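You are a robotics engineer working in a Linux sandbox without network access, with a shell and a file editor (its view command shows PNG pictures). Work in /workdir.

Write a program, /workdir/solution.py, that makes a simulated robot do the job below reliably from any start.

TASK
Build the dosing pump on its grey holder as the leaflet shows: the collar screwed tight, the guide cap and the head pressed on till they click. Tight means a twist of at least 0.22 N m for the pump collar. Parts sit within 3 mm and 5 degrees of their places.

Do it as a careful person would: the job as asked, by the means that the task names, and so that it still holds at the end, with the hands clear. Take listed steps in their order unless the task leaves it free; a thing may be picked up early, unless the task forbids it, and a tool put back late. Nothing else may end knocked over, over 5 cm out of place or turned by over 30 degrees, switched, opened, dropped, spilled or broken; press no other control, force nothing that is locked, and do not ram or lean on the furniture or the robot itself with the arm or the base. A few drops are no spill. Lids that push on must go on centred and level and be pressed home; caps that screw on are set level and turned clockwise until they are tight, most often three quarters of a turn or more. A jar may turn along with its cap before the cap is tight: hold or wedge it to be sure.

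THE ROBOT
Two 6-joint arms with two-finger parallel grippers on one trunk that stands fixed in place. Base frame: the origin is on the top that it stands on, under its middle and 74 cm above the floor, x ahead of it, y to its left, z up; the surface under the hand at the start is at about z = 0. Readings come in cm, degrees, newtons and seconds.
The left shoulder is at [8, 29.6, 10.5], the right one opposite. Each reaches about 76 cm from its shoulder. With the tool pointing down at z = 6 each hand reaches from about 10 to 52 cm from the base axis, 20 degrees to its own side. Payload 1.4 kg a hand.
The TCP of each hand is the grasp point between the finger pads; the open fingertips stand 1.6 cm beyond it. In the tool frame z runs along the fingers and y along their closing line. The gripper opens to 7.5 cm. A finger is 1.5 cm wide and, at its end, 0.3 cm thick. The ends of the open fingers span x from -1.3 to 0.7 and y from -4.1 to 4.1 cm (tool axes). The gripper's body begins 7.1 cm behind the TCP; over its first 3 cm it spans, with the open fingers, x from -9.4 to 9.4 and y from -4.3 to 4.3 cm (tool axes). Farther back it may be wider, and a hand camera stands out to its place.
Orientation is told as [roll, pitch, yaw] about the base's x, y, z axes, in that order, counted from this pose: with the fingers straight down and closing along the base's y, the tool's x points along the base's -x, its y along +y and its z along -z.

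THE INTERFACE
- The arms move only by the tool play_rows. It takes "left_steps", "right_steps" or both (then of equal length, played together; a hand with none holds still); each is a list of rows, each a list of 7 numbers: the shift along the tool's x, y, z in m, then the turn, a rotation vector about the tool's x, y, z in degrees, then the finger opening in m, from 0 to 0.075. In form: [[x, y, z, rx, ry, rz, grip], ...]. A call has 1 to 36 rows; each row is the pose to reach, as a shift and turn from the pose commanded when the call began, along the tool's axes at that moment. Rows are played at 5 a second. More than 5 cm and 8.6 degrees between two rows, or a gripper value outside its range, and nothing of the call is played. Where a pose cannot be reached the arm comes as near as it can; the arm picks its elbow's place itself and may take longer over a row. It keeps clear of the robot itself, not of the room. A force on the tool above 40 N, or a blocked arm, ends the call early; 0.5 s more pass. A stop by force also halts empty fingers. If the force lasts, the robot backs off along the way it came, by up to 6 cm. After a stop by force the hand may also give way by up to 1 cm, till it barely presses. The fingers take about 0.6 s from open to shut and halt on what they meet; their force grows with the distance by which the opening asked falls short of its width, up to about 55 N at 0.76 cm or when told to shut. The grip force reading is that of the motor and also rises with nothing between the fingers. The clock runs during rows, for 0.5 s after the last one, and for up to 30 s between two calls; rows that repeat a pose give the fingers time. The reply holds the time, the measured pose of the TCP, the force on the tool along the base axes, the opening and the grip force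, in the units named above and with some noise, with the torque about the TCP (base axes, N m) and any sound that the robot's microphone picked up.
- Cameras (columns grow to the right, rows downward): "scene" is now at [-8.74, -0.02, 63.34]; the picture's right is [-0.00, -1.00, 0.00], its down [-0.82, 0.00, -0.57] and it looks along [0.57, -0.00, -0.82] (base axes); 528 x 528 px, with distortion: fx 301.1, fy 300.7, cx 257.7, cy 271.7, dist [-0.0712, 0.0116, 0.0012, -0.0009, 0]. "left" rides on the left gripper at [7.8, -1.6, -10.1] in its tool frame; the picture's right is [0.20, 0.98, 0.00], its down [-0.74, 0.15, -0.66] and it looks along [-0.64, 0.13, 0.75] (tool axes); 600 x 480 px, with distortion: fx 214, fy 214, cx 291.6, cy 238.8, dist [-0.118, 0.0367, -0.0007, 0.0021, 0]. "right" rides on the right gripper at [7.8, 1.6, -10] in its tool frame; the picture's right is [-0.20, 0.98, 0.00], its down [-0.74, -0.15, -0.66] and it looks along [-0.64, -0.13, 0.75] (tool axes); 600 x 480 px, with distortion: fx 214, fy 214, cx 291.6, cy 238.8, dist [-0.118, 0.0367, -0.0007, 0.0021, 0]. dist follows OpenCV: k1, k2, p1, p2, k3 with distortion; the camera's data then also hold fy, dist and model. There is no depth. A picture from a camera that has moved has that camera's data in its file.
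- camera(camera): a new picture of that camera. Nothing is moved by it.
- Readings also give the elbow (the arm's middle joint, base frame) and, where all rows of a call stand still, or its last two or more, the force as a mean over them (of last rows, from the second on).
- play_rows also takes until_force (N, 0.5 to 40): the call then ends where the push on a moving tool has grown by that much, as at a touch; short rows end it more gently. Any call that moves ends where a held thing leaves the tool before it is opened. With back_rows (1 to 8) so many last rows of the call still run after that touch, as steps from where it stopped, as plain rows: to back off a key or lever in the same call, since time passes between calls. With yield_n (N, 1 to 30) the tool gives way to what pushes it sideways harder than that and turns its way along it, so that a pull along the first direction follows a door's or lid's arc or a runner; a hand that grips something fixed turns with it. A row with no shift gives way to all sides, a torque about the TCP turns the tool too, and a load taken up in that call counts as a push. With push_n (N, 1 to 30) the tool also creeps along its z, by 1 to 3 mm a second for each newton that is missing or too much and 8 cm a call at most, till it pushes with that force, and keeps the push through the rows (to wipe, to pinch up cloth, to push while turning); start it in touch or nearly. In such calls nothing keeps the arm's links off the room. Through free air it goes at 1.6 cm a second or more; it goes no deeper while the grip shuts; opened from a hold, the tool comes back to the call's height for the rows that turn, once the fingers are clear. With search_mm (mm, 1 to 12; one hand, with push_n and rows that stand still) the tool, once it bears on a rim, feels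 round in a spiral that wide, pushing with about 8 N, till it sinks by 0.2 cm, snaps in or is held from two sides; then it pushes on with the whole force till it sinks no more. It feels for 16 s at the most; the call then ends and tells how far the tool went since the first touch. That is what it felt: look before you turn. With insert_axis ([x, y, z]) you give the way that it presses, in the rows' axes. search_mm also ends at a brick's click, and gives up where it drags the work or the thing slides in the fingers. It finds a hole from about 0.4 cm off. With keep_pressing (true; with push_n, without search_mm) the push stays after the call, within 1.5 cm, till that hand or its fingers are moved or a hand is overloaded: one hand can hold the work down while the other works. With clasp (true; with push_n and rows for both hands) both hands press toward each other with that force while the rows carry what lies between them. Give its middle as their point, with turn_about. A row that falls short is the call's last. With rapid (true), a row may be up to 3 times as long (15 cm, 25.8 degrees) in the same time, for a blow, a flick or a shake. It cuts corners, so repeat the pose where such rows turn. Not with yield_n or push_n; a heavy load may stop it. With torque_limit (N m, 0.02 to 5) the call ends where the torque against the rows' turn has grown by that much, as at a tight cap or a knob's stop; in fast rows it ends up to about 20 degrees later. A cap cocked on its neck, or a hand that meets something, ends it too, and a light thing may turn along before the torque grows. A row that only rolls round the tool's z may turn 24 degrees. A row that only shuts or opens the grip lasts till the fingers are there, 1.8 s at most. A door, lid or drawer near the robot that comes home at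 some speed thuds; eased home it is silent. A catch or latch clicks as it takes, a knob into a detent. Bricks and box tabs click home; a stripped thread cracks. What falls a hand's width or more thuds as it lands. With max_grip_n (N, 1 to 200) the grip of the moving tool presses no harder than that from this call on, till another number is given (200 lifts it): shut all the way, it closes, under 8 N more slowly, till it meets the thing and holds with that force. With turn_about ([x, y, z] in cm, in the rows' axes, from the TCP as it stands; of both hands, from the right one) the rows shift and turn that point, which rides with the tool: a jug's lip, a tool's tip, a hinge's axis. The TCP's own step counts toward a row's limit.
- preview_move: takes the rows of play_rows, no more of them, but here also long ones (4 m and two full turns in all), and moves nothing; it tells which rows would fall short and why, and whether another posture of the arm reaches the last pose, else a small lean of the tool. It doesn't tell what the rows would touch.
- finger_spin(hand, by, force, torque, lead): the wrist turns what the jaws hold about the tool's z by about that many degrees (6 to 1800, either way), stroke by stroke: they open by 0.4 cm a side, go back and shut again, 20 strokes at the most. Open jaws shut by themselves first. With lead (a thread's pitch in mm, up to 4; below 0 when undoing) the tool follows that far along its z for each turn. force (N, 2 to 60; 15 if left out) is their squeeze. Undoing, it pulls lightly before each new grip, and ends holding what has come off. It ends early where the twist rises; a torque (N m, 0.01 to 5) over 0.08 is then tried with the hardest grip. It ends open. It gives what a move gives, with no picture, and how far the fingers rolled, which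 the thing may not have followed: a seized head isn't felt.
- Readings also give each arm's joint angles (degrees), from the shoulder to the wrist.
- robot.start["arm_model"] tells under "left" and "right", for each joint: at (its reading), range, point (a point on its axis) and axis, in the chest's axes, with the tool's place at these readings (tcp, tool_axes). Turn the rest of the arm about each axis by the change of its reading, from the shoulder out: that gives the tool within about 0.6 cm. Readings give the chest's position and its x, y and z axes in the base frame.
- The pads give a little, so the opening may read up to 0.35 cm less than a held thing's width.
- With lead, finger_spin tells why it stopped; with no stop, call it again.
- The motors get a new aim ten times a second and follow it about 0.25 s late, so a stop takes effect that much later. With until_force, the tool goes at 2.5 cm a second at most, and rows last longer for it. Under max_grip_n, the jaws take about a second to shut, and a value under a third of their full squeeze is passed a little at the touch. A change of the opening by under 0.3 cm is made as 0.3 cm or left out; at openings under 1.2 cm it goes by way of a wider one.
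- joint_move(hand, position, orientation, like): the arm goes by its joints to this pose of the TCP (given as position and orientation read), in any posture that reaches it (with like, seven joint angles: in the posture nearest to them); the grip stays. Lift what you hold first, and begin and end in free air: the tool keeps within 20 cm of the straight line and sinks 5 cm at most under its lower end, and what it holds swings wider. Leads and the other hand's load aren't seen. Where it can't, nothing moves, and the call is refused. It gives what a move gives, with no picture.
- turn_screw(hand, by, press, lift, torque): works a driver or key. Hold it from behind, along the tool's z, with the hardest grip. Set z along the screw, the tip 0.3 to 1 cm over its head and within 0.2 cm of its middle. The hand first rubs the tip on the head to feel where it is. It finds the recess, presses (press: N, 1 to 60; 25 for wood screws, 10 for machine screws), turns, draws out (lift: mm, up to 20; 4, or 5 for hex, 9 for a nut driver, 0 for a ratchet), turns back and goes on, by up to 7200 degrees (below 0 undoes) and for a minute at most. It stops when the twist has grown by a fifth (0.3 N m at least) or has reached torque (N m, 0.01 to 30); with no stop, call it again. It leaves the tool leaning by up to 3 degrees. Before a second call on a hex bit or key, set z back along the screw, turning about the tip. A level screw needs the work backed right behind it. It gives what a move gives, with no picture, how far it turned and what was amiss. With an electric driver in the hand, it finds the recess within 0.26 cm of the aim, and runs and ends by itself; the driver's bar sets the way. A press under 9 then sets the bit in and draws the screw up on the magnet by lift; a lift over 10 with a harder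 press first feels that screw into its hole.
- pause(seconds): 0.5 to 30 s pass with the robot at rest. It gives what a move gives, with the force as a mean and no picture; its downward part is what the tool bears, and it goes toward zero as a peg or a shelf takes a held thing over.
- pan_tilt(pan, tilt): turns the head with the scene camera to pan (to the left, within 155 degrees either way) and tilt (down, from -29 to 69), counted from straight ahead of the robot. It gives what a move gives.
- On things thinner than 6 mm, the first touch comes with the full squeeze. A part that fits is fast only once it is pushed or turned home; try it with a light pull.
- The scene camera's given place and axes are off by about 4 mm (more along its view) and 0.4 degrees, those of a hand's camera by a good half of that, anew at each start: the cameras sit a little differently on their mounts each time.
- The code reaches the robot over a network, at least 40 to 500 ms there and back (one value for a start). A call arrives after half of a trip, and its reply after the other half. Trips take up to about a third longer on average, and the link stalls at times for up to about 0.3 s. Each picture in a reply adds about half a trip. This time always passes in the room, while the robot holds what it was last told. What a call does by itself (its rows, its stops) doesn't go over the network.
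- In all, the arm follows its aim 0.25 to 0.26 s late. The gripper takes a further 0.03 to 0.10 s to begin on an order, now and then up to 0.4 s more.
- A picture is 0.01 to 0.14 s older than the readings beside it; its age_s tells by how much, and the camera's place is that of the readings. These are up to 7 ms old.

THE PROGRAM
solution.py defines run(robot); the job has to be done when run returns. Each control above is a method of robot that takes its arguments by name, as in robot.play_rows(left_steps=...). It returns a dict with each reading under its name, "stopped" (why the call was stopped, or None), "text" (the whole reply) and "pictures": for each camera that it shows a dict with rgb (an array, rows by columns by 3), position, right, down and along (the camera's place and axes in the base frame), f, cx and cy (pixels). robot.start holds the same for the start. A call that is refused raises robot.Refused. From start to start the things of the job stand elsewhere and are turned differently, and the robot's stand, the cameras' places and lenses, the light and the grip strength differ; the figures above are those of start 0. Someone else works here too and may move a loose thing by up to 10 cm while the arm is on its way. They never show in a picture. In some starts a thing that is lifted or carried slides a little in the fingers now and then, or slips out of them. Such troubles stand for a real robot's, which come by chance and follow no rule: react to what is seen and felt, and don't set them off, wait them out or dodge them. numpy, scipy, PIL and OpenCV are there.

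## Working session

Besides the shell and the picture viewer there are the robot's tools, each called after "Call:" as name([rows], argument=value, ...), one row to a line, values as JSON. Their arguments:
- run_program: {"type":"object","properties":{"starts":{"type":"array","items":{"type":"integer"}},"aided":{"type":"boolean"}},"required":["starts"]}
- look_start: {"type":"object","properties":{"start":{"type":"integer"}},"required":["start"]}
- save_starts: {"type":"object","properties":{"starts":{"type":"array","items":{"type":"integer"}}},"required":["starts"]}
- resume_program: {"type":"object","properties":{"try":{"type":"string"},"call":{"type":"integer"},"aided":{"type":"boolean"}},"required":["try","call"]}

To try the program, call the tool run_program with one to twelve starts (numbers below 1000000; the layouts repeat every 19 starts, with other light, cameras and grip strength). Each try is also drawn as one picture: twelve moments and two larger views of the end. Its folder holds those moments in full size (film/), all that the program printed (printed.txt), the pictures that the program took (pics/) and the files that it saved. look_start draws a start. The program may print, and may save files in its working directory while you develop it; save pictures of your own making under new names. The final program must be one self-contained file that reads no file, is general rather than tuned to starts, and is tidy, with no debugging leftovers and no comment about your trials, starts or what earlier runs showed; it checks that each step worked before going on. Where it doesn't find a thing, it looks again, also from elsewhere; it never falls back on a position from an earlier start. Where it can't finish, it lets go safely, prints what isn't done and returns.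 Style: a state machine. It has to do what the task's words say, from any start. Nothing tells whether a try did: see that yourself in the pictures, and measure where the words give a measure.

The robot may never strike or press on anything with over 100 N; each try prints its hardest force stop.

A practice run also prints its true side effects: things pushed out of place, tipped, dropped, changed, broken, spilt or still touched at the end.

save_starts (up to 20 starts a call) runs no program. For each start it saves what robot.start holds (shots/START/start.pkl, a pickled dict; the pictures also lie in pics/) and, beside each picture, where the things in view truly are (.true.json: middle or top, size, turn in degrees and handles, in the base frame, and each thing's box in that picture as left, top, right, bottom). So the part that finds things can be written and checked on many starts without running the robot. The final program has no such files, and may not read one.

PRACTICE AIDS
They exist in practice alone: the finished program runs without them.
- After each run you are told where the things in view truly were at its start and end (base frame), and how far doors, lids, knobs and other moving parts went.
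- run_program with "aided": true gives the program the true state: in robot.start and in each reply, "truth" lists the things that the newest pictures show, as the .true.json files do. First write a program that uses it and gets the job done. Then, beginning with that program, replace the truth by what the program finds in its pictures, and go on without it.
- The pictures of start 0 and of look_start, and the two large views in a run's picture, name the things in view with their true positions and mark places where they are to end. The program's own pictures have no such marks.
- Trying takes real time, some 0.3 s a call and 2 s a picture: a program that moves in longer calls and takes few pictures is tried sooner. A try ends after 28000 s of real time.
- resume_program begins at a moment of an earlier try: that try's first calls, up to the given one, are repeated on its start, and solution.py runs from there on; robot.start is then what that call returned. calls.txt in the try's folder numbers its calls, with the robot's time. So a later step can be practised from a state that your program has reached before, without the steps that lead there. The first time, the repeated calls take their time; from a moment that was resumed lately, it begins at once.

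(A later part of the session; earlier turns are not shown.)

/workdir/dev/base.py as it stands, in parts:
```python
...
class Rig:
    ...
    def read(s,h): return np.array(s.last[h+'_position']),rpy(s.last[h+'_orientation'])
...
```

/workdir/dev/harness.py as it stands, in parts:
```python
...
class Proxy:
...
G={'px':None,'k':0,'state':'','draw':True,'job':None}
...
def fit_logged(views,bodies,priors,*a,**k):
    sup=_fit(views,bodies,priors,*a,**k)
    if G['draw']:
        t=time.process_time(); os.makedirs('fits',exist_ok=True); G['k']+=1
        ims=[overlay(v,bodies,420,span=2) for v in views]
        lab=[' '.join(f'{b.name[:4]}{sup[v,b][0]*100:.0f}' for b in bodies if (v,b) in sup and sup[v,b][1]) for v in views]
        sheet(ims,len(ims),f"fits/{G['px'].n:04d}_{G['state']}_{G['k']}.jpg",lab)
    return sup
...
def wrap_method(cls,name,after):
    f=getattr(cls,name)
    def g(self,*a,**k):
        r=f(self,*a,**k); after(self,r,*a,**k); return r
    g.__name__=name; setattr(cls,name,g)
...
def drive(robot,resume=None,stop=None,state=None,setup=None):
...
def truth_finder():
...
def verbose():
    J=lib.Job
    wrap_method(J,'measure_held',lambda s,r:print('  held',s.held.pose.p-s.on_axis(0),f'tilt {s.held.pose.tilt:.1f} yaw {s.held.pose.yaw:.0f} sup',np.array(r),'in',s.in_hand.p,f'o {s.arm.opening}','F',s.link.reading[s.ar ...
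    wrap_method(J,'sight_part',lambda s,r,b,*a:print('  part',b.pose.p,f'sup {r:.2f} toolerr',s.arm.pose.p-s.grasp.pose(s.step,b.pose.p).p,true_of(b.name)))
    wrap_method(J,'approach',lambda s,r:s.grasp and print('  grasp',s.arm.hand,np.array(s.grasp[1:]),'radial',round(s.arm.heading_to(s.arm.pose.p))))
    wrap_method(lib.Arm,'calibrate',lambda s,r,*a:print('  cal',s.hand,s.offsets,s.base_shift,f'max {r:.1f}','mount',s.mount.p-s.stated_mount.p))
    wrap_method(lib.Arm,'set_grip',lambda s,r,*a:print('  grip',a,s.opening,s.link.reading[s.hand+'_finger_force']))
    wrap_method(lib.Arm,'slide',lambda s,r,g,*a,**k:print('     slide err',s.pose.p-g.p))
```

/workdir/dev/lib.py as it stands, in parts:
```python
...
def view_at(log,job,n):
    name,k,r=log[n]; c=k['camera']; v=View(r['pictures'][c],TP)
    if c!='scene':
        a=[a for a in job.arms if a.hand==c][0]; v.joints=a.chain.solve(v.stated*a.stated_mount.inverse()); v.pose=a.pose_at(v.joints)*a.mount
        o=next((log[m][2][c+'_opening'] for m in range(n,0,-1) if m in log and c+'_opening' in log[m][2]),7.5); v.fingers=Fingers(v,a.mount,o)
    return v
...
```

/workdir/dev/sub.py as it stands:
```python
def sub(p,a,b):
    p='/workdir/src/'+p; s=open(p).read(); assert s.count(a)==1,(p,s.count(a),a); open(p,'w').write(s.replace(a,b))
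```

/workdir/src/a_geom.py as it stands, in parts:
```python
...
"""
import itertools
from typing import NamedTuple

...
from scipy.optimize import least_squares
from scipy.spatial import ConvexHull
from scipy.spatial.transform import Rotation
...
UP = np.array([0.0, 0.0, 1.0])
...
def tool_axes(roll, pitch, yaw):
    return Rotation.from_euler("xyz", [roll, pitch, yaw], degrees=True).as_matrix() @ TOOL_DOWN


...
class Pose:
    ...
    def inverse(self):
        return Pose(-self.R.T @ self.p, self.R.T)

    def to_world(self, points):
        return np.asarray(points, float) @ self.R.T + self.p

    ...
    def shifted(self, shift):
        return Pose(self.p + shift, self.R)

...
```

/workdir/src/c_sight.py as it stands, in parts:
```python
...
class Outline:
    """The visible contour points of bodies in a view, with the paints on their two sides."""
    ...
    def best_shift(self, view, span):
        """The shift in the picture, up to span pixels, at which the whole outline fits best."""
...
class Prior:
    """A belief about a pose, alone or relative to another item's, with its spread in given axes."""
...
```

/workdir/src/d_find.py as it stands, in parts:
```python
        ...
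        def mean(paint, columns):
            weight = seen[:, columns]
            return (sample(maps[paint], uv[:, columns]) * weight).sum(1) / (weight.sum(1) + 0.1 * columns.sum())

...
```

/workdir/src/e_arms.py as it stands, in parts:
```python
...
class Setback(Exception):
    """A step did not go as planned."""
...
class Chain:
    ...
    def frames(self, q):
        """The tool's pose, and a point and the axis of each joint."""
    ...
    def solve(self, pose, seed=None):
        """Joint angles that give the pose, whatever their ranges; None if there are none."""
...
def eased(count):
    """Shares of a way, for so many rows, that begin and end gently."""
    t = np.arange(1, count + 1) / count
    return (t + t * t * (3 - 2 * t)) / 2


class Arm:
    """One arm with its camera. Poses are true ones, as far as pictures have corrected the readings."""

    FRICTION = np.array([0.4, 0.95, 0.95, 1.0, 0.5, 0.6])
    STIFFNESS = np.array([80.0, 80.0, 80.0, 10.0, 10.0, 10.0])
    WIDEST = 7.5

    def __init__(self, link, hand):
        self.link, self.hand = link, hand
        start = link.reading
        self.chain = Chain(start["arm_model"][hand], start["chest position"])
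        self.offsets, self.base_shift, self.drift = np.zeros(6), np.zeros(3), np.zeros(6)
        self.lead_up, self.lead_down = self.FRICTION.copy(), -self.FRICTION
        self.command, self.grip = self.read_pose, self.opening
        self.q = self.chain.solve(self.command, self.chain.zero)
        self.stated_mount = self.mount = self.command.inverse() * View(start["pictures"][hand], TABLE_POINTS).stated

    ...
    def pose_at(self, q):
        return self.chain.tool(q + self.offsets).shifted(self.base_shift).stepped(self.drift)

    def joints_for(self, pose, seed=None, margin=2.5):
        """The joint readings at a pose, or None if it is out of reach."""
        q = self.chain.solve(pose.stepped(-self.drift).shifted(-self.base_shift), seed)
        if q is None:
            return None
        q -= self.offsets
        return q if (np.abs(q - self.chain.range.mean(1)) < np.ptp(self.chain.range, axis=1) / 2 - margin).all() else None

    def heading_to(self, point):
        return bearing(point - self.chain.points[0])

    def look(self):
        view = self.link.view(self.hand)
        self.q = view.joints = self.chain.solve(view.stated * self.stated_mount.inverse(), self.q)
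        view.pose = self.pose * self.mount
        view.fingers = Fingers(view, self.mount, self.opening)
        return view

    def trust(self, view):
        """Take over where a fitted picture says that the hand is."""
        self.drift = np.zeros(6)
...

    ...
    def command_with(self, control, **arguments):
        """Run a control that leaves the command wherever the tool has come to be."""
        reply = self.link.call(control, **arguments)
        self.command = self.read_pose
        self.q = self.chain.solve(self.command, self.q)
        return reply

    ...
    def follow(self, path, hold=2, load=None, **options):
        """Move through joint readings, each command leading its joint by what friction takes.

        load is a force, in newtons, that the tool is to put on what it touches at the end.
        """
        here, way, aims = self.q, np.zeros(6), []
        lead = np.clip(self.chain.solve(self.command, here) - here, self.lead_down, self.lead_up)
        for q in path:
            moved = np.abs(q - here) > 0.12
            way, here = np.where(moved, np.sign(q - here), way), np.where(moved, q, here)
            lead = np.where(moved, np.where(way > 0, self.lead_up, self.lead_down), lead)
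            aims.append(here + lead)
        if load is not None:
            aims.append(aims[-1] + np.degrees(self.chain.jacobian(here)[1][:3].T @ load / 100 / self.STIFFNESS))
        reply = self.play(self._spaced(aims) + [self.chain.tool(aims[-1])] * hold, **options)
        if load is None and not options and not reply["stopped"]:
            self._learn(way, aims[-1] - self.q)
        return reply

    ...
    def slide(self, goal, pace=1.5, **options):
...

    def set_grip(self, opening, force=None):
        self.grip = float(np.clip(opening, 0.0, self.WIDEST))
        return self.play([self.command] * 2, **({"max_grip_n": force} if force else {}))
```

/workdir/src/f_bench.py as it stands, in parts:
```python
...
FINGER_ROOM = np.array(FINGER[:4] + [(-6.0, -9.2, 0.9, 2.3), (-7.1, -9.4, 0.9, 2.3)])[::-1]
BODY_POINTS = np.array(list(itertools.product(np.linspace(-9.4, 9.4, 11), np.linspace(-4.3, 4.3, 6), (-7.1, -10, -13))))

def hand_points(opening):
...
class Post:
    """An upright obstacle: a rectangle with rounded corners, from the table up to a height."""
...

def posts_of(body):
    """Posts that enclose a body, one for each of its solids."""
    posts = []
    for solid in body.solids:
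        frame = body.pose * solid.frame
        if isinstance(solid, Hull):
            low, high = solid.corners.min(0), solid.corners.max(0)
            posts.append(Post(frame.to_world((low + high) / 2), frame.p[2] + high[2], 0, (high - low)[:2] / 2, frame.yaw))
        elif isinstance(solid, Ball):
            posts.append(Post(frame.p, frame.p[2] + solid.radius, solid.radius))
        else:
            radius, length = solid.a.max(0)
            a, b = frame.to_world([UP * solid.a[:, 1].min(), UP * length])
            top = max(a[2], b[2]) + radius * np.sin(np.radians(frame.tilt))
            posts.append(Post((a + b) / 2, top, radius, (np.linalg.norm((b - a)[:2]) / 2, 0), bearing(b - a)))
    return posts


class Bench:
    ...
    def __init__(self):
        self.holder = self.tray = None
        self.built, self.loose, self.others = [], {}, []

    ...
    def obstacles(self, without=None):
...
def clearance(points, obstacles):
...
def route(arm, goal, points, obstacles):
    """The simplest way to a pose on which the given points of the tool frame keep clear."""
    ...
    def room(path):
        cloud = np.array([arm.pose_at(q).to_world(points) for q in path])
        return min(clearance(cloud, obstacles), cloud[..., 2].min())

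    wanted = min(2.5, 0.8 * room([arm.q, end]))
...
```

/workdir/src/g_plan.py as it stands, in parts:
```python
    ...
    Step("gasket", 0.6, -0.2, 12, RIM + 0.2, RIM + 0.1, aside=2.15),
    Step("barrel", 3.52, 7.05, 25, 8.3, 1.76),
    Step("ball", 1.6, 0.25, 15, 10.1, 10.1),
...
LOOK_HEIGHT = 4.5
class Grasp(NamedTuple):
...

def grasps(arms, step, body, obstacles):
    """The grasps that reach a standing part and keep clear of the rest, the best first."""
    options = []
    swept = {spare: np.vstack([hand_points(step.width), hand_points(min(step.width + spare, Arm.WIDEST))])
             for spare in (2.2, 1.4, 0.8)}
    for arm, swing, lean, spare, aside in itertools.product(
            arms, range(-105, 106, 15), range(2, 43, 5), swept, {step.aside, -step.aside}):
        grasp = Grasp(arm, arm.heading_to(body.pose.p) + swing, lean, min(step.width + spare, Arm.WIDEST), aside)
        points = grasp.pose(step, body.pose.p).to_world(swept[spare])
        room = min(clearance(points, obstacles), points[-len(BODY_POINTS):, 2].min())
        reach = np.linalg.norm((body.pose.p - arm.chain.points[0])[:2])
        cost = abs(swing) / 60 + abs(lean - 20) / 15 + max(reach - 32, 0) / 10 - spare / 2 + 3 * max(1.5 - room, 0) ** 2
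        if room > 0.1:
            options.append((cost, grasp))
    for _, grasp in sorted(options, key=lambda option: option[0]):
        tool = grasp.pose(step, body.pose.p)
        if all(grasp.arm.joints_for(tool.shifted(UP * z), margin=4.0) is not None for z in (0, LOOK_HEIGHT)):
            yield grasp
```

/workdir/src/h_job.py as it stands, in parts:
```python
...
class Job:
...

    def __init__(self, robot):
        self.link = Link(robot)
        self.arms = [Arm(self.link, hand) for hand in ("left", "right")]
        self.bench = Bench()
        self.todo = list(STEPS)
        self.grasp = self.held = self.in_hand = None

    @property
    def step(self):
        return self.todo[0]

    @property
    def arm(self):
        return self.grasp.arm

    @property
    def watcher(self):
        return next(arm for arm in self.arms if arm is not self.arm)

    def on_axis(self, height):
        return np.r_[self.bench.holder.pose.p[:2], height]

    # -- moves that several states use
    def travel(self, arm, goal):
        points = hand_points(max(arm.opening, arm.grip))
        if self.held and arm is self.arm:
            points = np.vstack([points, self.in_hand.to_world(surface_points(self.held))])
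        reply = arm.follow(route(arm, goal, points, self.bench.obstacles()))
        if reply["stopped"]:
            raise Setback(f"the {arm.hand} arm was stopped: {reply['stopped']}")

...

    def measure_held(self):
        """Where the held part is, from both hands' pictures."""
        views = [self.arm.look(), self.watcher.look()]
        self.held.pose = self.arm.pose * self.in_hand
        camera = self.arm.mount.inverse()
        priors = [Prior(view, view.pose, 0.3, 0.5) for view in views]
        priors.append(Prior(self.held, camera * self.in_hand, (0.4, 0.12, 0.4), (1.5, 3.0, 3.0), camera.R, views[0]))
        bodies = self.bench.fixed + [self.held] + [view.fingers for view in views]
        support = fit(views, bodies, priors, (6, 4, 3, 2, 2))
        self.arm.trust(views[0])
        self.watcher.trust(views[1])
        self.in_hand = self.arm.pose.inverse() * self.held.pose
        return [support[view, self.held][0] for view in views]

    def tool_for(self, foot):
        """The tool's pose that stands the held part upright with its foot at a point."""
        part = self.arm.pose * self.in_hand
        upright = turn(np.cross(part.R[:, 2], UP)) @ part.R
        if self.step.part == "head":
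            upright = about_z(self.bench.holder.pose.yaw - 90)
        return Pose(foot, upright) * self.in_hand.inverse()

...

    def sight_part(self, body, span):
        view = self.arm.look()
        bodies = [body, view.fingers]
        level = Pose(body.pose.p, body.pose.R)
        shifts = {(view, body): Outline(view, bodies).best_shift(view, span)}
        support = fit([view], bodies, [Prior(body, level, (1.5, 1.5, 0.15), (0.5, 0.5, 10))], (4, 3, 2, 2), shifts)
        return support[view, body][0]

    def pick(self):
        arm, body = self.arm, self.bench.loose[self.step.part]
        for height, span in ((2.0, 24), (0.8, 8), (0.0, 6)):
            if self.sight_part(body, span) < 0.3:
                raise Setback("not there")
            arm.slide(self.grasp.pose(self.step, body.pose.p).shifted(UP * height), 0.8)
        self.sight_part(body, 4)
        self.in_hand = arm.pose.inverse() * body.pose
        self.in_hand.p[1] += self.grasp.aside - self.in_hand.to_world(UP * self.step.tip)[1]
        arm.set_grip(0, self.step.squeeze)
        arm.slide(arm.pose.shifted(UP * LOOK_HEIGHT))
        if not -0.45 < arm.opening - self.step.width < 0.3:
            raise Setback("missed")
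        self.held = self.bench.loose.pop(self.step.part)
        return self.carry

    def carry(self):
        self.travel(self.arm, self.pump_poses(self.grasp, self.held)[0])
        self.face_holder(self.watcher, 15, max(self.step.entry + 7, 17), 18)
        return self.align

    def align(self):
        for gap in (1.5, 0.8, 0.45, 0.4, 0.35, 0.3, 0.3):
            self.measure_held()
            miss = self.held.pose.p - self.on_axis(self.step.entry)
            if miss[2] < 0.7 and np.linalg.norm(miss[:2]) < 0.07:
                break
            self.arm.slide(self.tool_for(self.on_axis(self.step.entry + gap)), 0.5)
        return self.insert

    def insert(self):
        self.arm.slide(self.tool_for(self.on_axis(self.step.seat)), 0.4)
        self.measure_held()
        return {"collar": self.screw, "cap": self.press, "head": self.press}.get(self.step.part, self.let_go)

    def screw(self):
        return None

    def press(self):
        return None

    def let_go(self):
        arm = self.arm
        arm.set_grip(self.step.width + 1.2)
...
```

```bash
cd /workdir/dev; python - <<'E'
from sub import sub
sub('a_geom.py','import itertools\n','import heapq\nimport itertools\n')
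sub('a_geom.py','from scipy.spatial import ConvexHull','from scipy.spatial import ConvexHull, cKDTree')
sub('e_arms.py','FRICTION = np.array([0.4, 0.95, 0.95, 1.0, 0.5, 0.6])','FRICTION = np.array([0.33, 1.1, 0.9, 0.9, 0.45, 0.55])')
sub('e_arms.py','''self.stated_mount = self.mount = self.command''','''self.mount = self.command''')
sub('e_arms.py','''        self.q = view.joints = self.chain.solve(view.stated * self.stated_mount.inverse(), self.q)
        view.pose = self.pose * self.mount
''','''        view.joints, view.pose = self.q, self.pose * self.mount
''')
sub('e_arms.py','''        self.q = self.chain.solve(self.command, self.chain.zero)
''','')
sub('e_arms.py','''        self.command = self.read_pose
        self.q = self.chain.solve(self.command, self.q)
''','''        self.command = self.read_pose
''')
sub('e_arms.py','''    @property
    def pose(self):
        return self.pose_at(self.q)
''','''    @property
    def q(self):
        return self.chain.solve(self.read_pose, np.array(self.link.reading[f"{self.hand}_joint angles"])[self.chain.used])

    @property
    def pose(self):
        return self.pose_at(self.q)
''')
sub('e_arms.py','''        lead = np.clip(self.chain.solve(self.command, here) - here, self.lead_down, self.lead_up)
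        for q in path:
            moved = np.abs(q - here) > 0.12
            way, here = np.where(moved, np.sign(q - here), way), np.where(moved, q, here)
            lead = np.where(moved, np.where(way > 0, self.lead_up, self.lead_down), lead)
            aims.append(here + lead)
''','''        lag = np.clip(self.chain.solve(self.command, here) - here, -1.7 * self.FRICTION, 1.7 * self.FRICTION)
        stuck = np.where(np.abs(path[-1] - here) < 0.8, lag, 0)
        up, down = np.maximum(self.lead_up, stuck), np.minimum(self.lead_down, stuck)
        for q in path:
            moved = np.abs(q - here) > 0.1
            way, here = np.where(moved, np.sign(q - here), way), np.where(moved, q, here)
            aims.append(here + np.select([way > 0, way < 0], [up, down], 0.5 * lag))
''')
sub('e_arms.py','''    def set_grip(''','''    def nudge(self, point, goal, axes, joints, **options):
        """Bring a point of the tool frame to a goal, along some base axes and by some joints alone."""
        q, here = self.q, self.pose.to_world(point)
        _, pivots, directions = self.chain.frames(q + self.offsets)
        levers = np.cross(directions, here - pivots).T[np.ix_(axes, joints)]
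        step = np.zeros(6)
        step[joints] = np.degrees(np.linalg.pinv(levers) @ (goal - here)[axes])
        return self.follow([q + step * share for share in eased(int(np.abs(step).max() / 0.5) + 1)], **options)

    def trim(self, point, goal):
        """Take out what friction has left of a sideways miss, with the wrist, whose levers are short."""
        for _ in range(4):
            if np.linalg.norm((self.pose.to_world(point) - goal)[:2]) > 0.055:
                self.nudge(point, goal, [0, 1], [3, 4, 5])

    def set_grip(''')
sub('f_bench.py','''def posts_of(body):''','''def link_points(arm, q):
    """Points along the middle of an arm's links."""
    joints = arm.chain.frames(q)[1]
    return np.vstack([np.linspace(a, b, 6) for a, b in zip(joints[1:], joints[2:])])


class OtherArm:
    """An arm that stands still, as an obstacle."""

    def __init__(self, arm, q):
        self.hand = cKDTree(arm.pose_at(q).to_world(hand_points(arm.opening)))
        self.links = cKDTree(link_points(arm, q))

    def distance(self, points):
        return np.minimum(self.hand.query(points)[0] - 1.0, self.links.query(points)[0] - LINK_RADIUS)


def posts_of(body):''')
sub('f_bench.py','''BODY_POINTS =''','''LINK_RADIUS = 4.5
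BODY_POINTS =''')
sub('f_bench.py','''        return min(clearance(cloud, obstacles), cloud[..., 2].min())
''','''        links = np.array([link_points(arm, q) for q in path])
        return min(clearance(cloud, obstacles), cloud[..., 2].min(), clearance(links, obstacles) - LINK_RADIUS)
''')
sub('f_bench.py','self.built, self.loose, self.others = [], {}, []','''self.built, self.loose = [], {}
        self.others = [Post((0, 0), 70.0, 3.0), Post((0, 0), 3.0, 6.0)]''')
s=open('/workdir/src/g_plan.py').read(); i=s.index('def grasps(')
open('/workdir/src/g_plan.py','w').write(s[:i]+'''def grasps(arms, step, body, obstacles):
    """The grasps that reach a standing part and keep clear of the rest, the best first."""
    foot = body.pose.p
    near = [obstacle for obstacle in obstacles if obstacle.distance(foot[None])[0] < 20]
    openings = {min(step.width + spare, Arm.WIDEST) for spare in (2.2, 1.4, 0.8)}
    swept = {opening: np.vstack([hand_points(step.width), hand_points(opening)]) for opening in openings}
    options = [Grasp(arm, arm.heading_to(foot) + swing, *rest) for arm, swing, *rest in itertools.product(
        arms, range(-105, 106, 15), range(2, 43, 5), openings, {step.aside, -step.aside})]

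    def effort(grasp):
        reach = np.linalg.norm((foot - grasp.arm.chain.points[0])[:2])
        swing = abs(grasp.heading - grasp.arm.heading_to(foot))
        return swing / 60 + abs(grasp.lean - 20) / 15 + max(reach - 32, 0) / 10 - grasp.opening / 2

    queue = sorted((effort(grasp), i, False) for i, grasp in enumerate(options))
    while queue:
        cost, i, rated = heapq.heappop(queue)
        grasp = options[i]
        tool = grasp.pose(step, foot)
        if not rated:
            points = tool.to_world(swept[grasp.opening])
            room = min(clearance(points, near), points[-len(BODY_POINTS):, 2].min())
            if room > 0.1:
                heapq.heappush(queue, (cost + 3 * max(1.5 - room, 0) ** 2, i, True))
        elif all(grasp.arm.joints_for(tool.shifted(UP * z), margin=4.0) is not None for z in (0, LOOK_HEIGHT)):
            yield grasp
''')
sub('g_plan.py','3.52, 7.05, 25','3.52, 7.3, 25')
sub('h_job.py','''        reply = arm.follow(route(arm, goal, points, self.bench.obstacles()))''','''        other = next(a for a in self.arms if a is not arm)
        if np.linalg.norm(goal.p - arm.pose.p) > 8:
            arm.drift = np.zeros(6)
        reply = arm.follow(route(arm, goal, points, self.bench.obstacles() + [OtherArm(other, other.q)]))''')
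s=open('/workdir/src/h_job.py').read()
i=s.index('    def measure_held('); j=s.index('    def tool_for(')
s=s[:i]+'''    def measure_held(self, settled=True):
        """Where the held part is, from both hands' pictures. A settled one keeps its place unless it has slid."""
        views = [self.arm.look(), self.watcher.look()]
        fingers = [view.fingers for view in views]
        priors = [Prior(view, view.pose, 0.3, 0.5) for view in views]
        fit(views, self.bench.fixed + fingers, priors, (5, 3, 2))
        camera, poses, tries = self.arm.mount.inverse(), [view.pose for view in views], []
        for slack, spans, bonus in ((0.15, (2, 2), 0.06), (1.0, (6, 4, 3, 2, 2), 0.0))[not settled:]:
            for view, pose in zip(views, poses):
                view.pose = pose
            self.held.pose = views[0].pose * camera * self.in_hand
            grip = Prior(self.held, camera * self.in_hand, slack * np.array([0.4, 0.15, 0.4]),
                         slack * np.array([2.0, 4.0, 4.0]), camera.R, views[0])
            support = fit(views, self.bench.fixed + [self.held] + fingers, priors + [grip], spans)
            shares = [support[view, self.held][0] for view in views]
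            tries.append((np.mean(shares) + bonus, shares, self.held.pose, [view.pose for view in views]))
        _, shares, self.held.pose, poses = max(tries, key=lambda attempt: attempt[0])
        for arm, view, pose in zip((self.arm, self.watcher), views, poses):
            view.pose = pose
            arm.trust(view)
        self.in_hand = self.arm.pose.inverse() * self.held.pose
        return shares

'''+s[j:]
i=s.index('    def sight_part('); j=s.index('    def carry(')
s=s[:i]+'''    def sight_part(self, body, span):
        view = self.arm.look()
        pose = view.pose
        bodies = self.bench.fixed + [body, view.fingers]
        shifts = {(view, body): Outline(view, [body, view.fingers]).best_shift(view, span)}
        priors = [Prior(view, pose, (0.3, 0.3, 0.15), 0.35), Prior(body, self.stand, (1.5, 1.5, 0.02), (0.1, 0.1, 15))]
        support = fit([view], bodies, priors, (4, 3, 2, 2), shifts)
        self.arm.trust(view)
        return support[view, body][0]

    def pick(self):
        arm, body = self.arm, self.bench.loose[self.step.part]
        self.stand = body.pose
        for height, span in ((2.0, 24), (0.7, 8), (0.0, 6)):
            if self.sight_part(body, span) < 0.3:
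                raise Setback("not there")
            goal = self.grasp.pose(self.step, body.pose.p).shifted(UP * height)
            arm.slide(goal, 0.8)
        if np.linalg.norm((arm.pose.p - goal.p)[:2]) > 0.12:
            arm.trim(np.zeros(3), goal.p)
        self.sight_part(body, 4)
        self.in_hand = arm.pose.inverse() * body.pose
        self.in_hand.p[1] += self.grasp.aside - self.in_hand.to_world(UP * self.step.tip)[1]
        arm.set_grip(0, self.step.squeeze)
        arm.slide(arm.pose.shifted(UP * LOOK_HEIGHT))
        if not -0.45 < arm.opening - self.step.width < 0.3:
            raise Setback("missed")
        self.held = self.bench.loose.pop(self.step.part)
        return self.carry

'''+s[j:]
i=s.index('    def align('); j=s.index('    def screw(')
s=s[:i]+'''    def align(self):
        arm = self.arm
        self.measure_held(settled=False)
        for gap in (1.3, 0.45):
            arm.slide(self.tool_for(self.on_axis(self.step.entry + gap)), 0.5)
            self.measure_held()
        for _ in range(3):
            if np.linalg.norm((self.held.pose.p - self.on_axis(0))[:2]) > 0.06:
                arm.trim(self.in_hand.p, self.on_axis(0))
                self.measure_held()
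        return self.insert

    def insert(self):
        arm = self.arm
        arm.nudge(self.in_hand.p, self.on_axis(max(self.step.entry - 0.5, self.step.seat)), [2], [1])
        self.measure_held()
        if self.step.seat < self.step.entry - 0.6:
            arm.slide(self.tool_for(self.on_axis(self.step.seat)), 0.4)
            self.measure_held()
        return {"collar": self.screw, "cap": self.press, "head": self.press}.get(self.step.part, self.let_go)

'''+s[j:]
open('/workdir/src/h_job.py','w').write(s)
s=open('harness.py').read()
s=s.replace(",'mount',s.mount.p-s.stated_mount.p","").replace("lambda s,r:print('  held'","lambda s,r,**k:print('  held'")
s=s.replace("""    wrap_method(lib.Arm,'slide',lambda s,r,g,*a,**k:print('     slide err',s.pose.p-g.p))""","""    wrap_method(lib.Arm,'slide',lambda s,r,g,*a,**k:print('     slide err',s.pose.p-g.p))
    wrap_method(lib.Arm,'nudge',lambda s,r,p,g,ax,*a,**k:print('     nudge err',(s.pose.to_world(p)-g)[ax]))""")
s=s.replace("if G['draw']:","if G['draw'] and any(b.name not in('holder','tray','fingers') and b not in G['job'].bench.built for b in bodies):")
open('harness.py','w').write(s)
s=open('lib.py').read()
s=s.replace("v.joints=a.chain.solve(v.stated*a.stated_mount.inverse());","rd=next((log[m][2] for m in range(n,0,-1) if m in log and c+'_opening' in log[m][2]),job.link.reading); v.joints=a.chain.solve(Pose(rd[c+'_position'],tool_axes(*rd[c+'_orientation'])));")
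open('lib.py','w').write(s)
E
cd ..; cat > solution.py <<'E'
import sys
sys.path.insert(0,'/workdir/dev')
from harness import *
def run(robot):
    truth_finder(); verbose()
    drive(robot,stop=lambda j,n:n=='screw')
E
```

```text
(no output)
```

Call:
run_program(starts=[4], aided=true)

```text
start 4: the program ran to its end; ended at 416 s after 268 calls; force stops 0; side effects: dp collar is still touched; picture: runs/014_start4/film.png
truly, at the start (base frame, cm): gasket middle [38.7, 12.5, 1.9], turned -90.0 degrees; pump barrel middle [21.9, 5.8, 4.2], turned -36.0 degrees; valve ball middle [42.7, 17.9, 0.8], turned 176.0 degrees; ball cage middle [49.9, 21.1, 0.9], turned 158.0 degrees; pump spring middle [23.1, -0.9, 1.5], turned 117.0 degrees; piston middle [47.1, 3.7, 3.8], turned 70.0 degrees; pump collar middle [36.8, -25.5, 1.1], turned 90.0 degrees; guide cap middle [47.3, -26.0, 1.0], turned 104.0 degrees; pump head middle [37.9, -13.9, 1.5], turned 24.0 degrees; blue dish soap bottle middle [41.0, 35.0, 6.9], turned -83.0 degrees; green screw cap middle [30.5, 36.0, 1.8], turned -90.0 degrees; blue nozzle middle [27.5, 42.0, 0.9], turned -90.0 degrees; yellow nozzle middle [28.5, 48.0, 0.9], turned -90.0 degrees; leaflet middle [62.0, -5.0, 13.3], turned -91.0 degrees; green dust cover middle [27.5, 55.0, 1.3], turned -90.0 degrees; leaflet middle [61.9, 59.0, 13.3], turned -90.0 degrees
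truly, at the end (base frame, cm): pump barrel middle [33.0, -0.1, 6.0], turned -28.0 degrees; piston middle [33.0, -0.1, 11.6], turned 55.0 degrees; pump collar middle [33.0, 0.0, 8.8], turned 129.0 degrees; guide cap middle [47.3, -26.0, 1.0], turned 104.0 degrees; pump head middle [37.9, -13.9, 1.5], turned 24.0 degrees; leaflet middle [62.0, -5.0, 13.3], turned -91.0 degrees; green screw cap middle [30.5, 36.0, 1.8], turned -90.0 degrees; blue dish soap bottle middle [41.0, 35.0, 6.9], turned -83.0 degrees; blue nozzle middle [27.5, 42.0, 0.9], turned -90.0 degrees; yellow nozzle middle [28.5, 48.0, 0.9], turned -90.0 degrees
 4 z [10.2, 18.1]
== 226 t=347.6 cpu=49 insert_piston
     nudge err [-0.04]
  held [-0.01 -0.03  9.53] tilt 0.7 yaw -16 sup [0.51 0.75] in [2.09 0.12 6.37] o 1.3 F [-1.2, 1.1, -0.4] true [33.3, -0.1, 13.3] tilt 4 z [9.4, 17.3]
     slide err [0.   0.02 0.06]
  held [-0.12  0.14  8.43] tilt 0.4 yaw -16 sup [0.37 0.53] in [2.17 0.13 6.12] o 1.3 F [2.7, -4.3, 1.9] true [33.3, 0.0, 12.0] tilt 4 z [8.1, 16.0]
== 232 t=355.6 cpu=51 let_go_piston
  grip (2.5,) 2.5 0.1
     slide err [-0.09  0.05 -0.12]
== 234 t=360.6 cpu=51 check_piston
== 236 t=360.6 cpu=52 find_collar
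== 239 t=368.9 cpu=52 approach_collar
  grasp right [ 8.3 22.   7.5  0. ] radial 8
== 240 t=372.3 cpu=52 pick_collar
  part [ 36.53 -25.74  -0.  ] sup 0.99 toolerr [0.5  0.17 4.71] true [36.8, -25.5, 1.1] tilt 0 z [0.0, 2.1]
     slide err [0.01 0.07 0.03]
  part [ 36.57 -25.82  -0.  ] sup 0.98 toolerr [-0.02  0.14  2.09] true [36.8, -25.5, 1.1] tilt 0 z [0.0, 2.1]
     slide err [ 0.06 -0.04  0.05]
  part [ 36.49 -25.79   0.  ] sup 0.91 toolerr [0.05 0.06 0.7 ] true [36.8, -25.5, 1.1] tilt 0 z [0.0, 2.1]
     slide err [0.07 0.04 0.02]
  part [ 36.48 -25.79   0.  ] sup 0.86 toolerr [ 0.12  0.03 -0.04] true [36.8, -25.5, 1.1] tilt 0 z [0.0, 2.1]
  grip (0, 25) 5.58 21.1
     slide err [-0.1  -0.01 -0.42]
== 249 t=384.2 cpu=53 carry_collar
== 251 t=392.6 cpu=53 align_collar
  held [-0.34 -0.11 18.3 ] tilt 0.5 yaw 44 sup [0.77 0.41] in [ 0.59 -0.03  2.28] o 5.58 F [-1.4, -1.1, -1.0] true [32.8, -0.2, 19.5] tilt 1 z [18.4, 20.6]
     slide err [ 0.01 -0.01 -0.58]
  held [-0.17  0.1  16.43] tilt 0.8 yaw 44 sup [0.81 0.42] in [ 0.59 -0.03  2.27] o 5.58 F [2.5, 4.2, 2.1] true [33.0, 0.0, 17.6] tilt 2 z [16.4, 18.7]
     slide err [ 0.03 -0.   -0.29]
  held [ 0.05 -0.04 15.82] tilt 0.8 yaw 44 sup [0.83 0.44] in [ 0.59 -0.03  2.27] o 5.58 F [3.9, 4.1, 2.4] true [33.2, -0.1, 17.0] tilt 2 z [15.8, 18.1]
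     nudge err [-0.03 -0.01]
  held [ 0.    0.   15.76] tilt 0.8 yaw 44 sup [0.82 0.31] in [ 0.59 -0.03  2.27] o 5.58 F [1.1, 1.2, 0.4] true [33.2, -0.1, 16.9] tilt 2 z [15.7, 18.1]
== 262 t=403.3 cpu=59 insert_collar
     nudge err [0.28]
  held [ 0.03  0.01 15.53] tilt 1.1 yaw 44 sup [0.84 0.5 ] in [ 0.59 -0.03  2.28] o 5.58 F [-0.3, -1.1, 1.2] true [33.2, -0.1, 16.7] tilt 2 z [15.5, 17.9]
     slide err [-0.19  0.09  0.6 ]
  held [-0.07  0.05  7.65] tilt 0.3 yaw 44 sup [0.73 0.69] in [ 0.6  -0.03  2.32] o 5.57 F [1.3, 3.6, 4.5] true [33.0, 0.0, 8.8] tilt 0 z [7.7, 9.8]
== 268 t=414.8 cpu=62 screw_collar
```

```bash
cd /workdir; ls; wc -l src/*.py dev/*.py; cat solution.py
```

```text
dev
pics
runs
shots
solution.py
src
start0
view
  216 src/a_geom.py
   44 src/b_parts.py
  295 src/c_sight.py
   88 src/d_find.py
  234 src/e_arms.py
  150 src/f_bench.py
   70 src/g_plan.py
  215 src/h_job.py
   37 dev/arm.py
   72 dev/base.py
    7 dev/fs.py
   85 dev/harness.py
   17 dev/lag.py
   21 dev/lay.py
   82 dev/lib.py
   12 dev/sheet.py
    2 dev/sub.py
   25 dev/t1.py
   42 dev/t2.py
   22 dev/t3.py
   24 dev/t4.py
    6 dev/t5.py
   15 dev/t6.py
   11 dev/t7.py
 1792 total
import sys
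sys.path.insert(0,'/workdir/dev')
from harness import *
def run(robot):
    truth_finder(); verbose()
    drive(robot,stop=lambda j,n:n=='screw')
```

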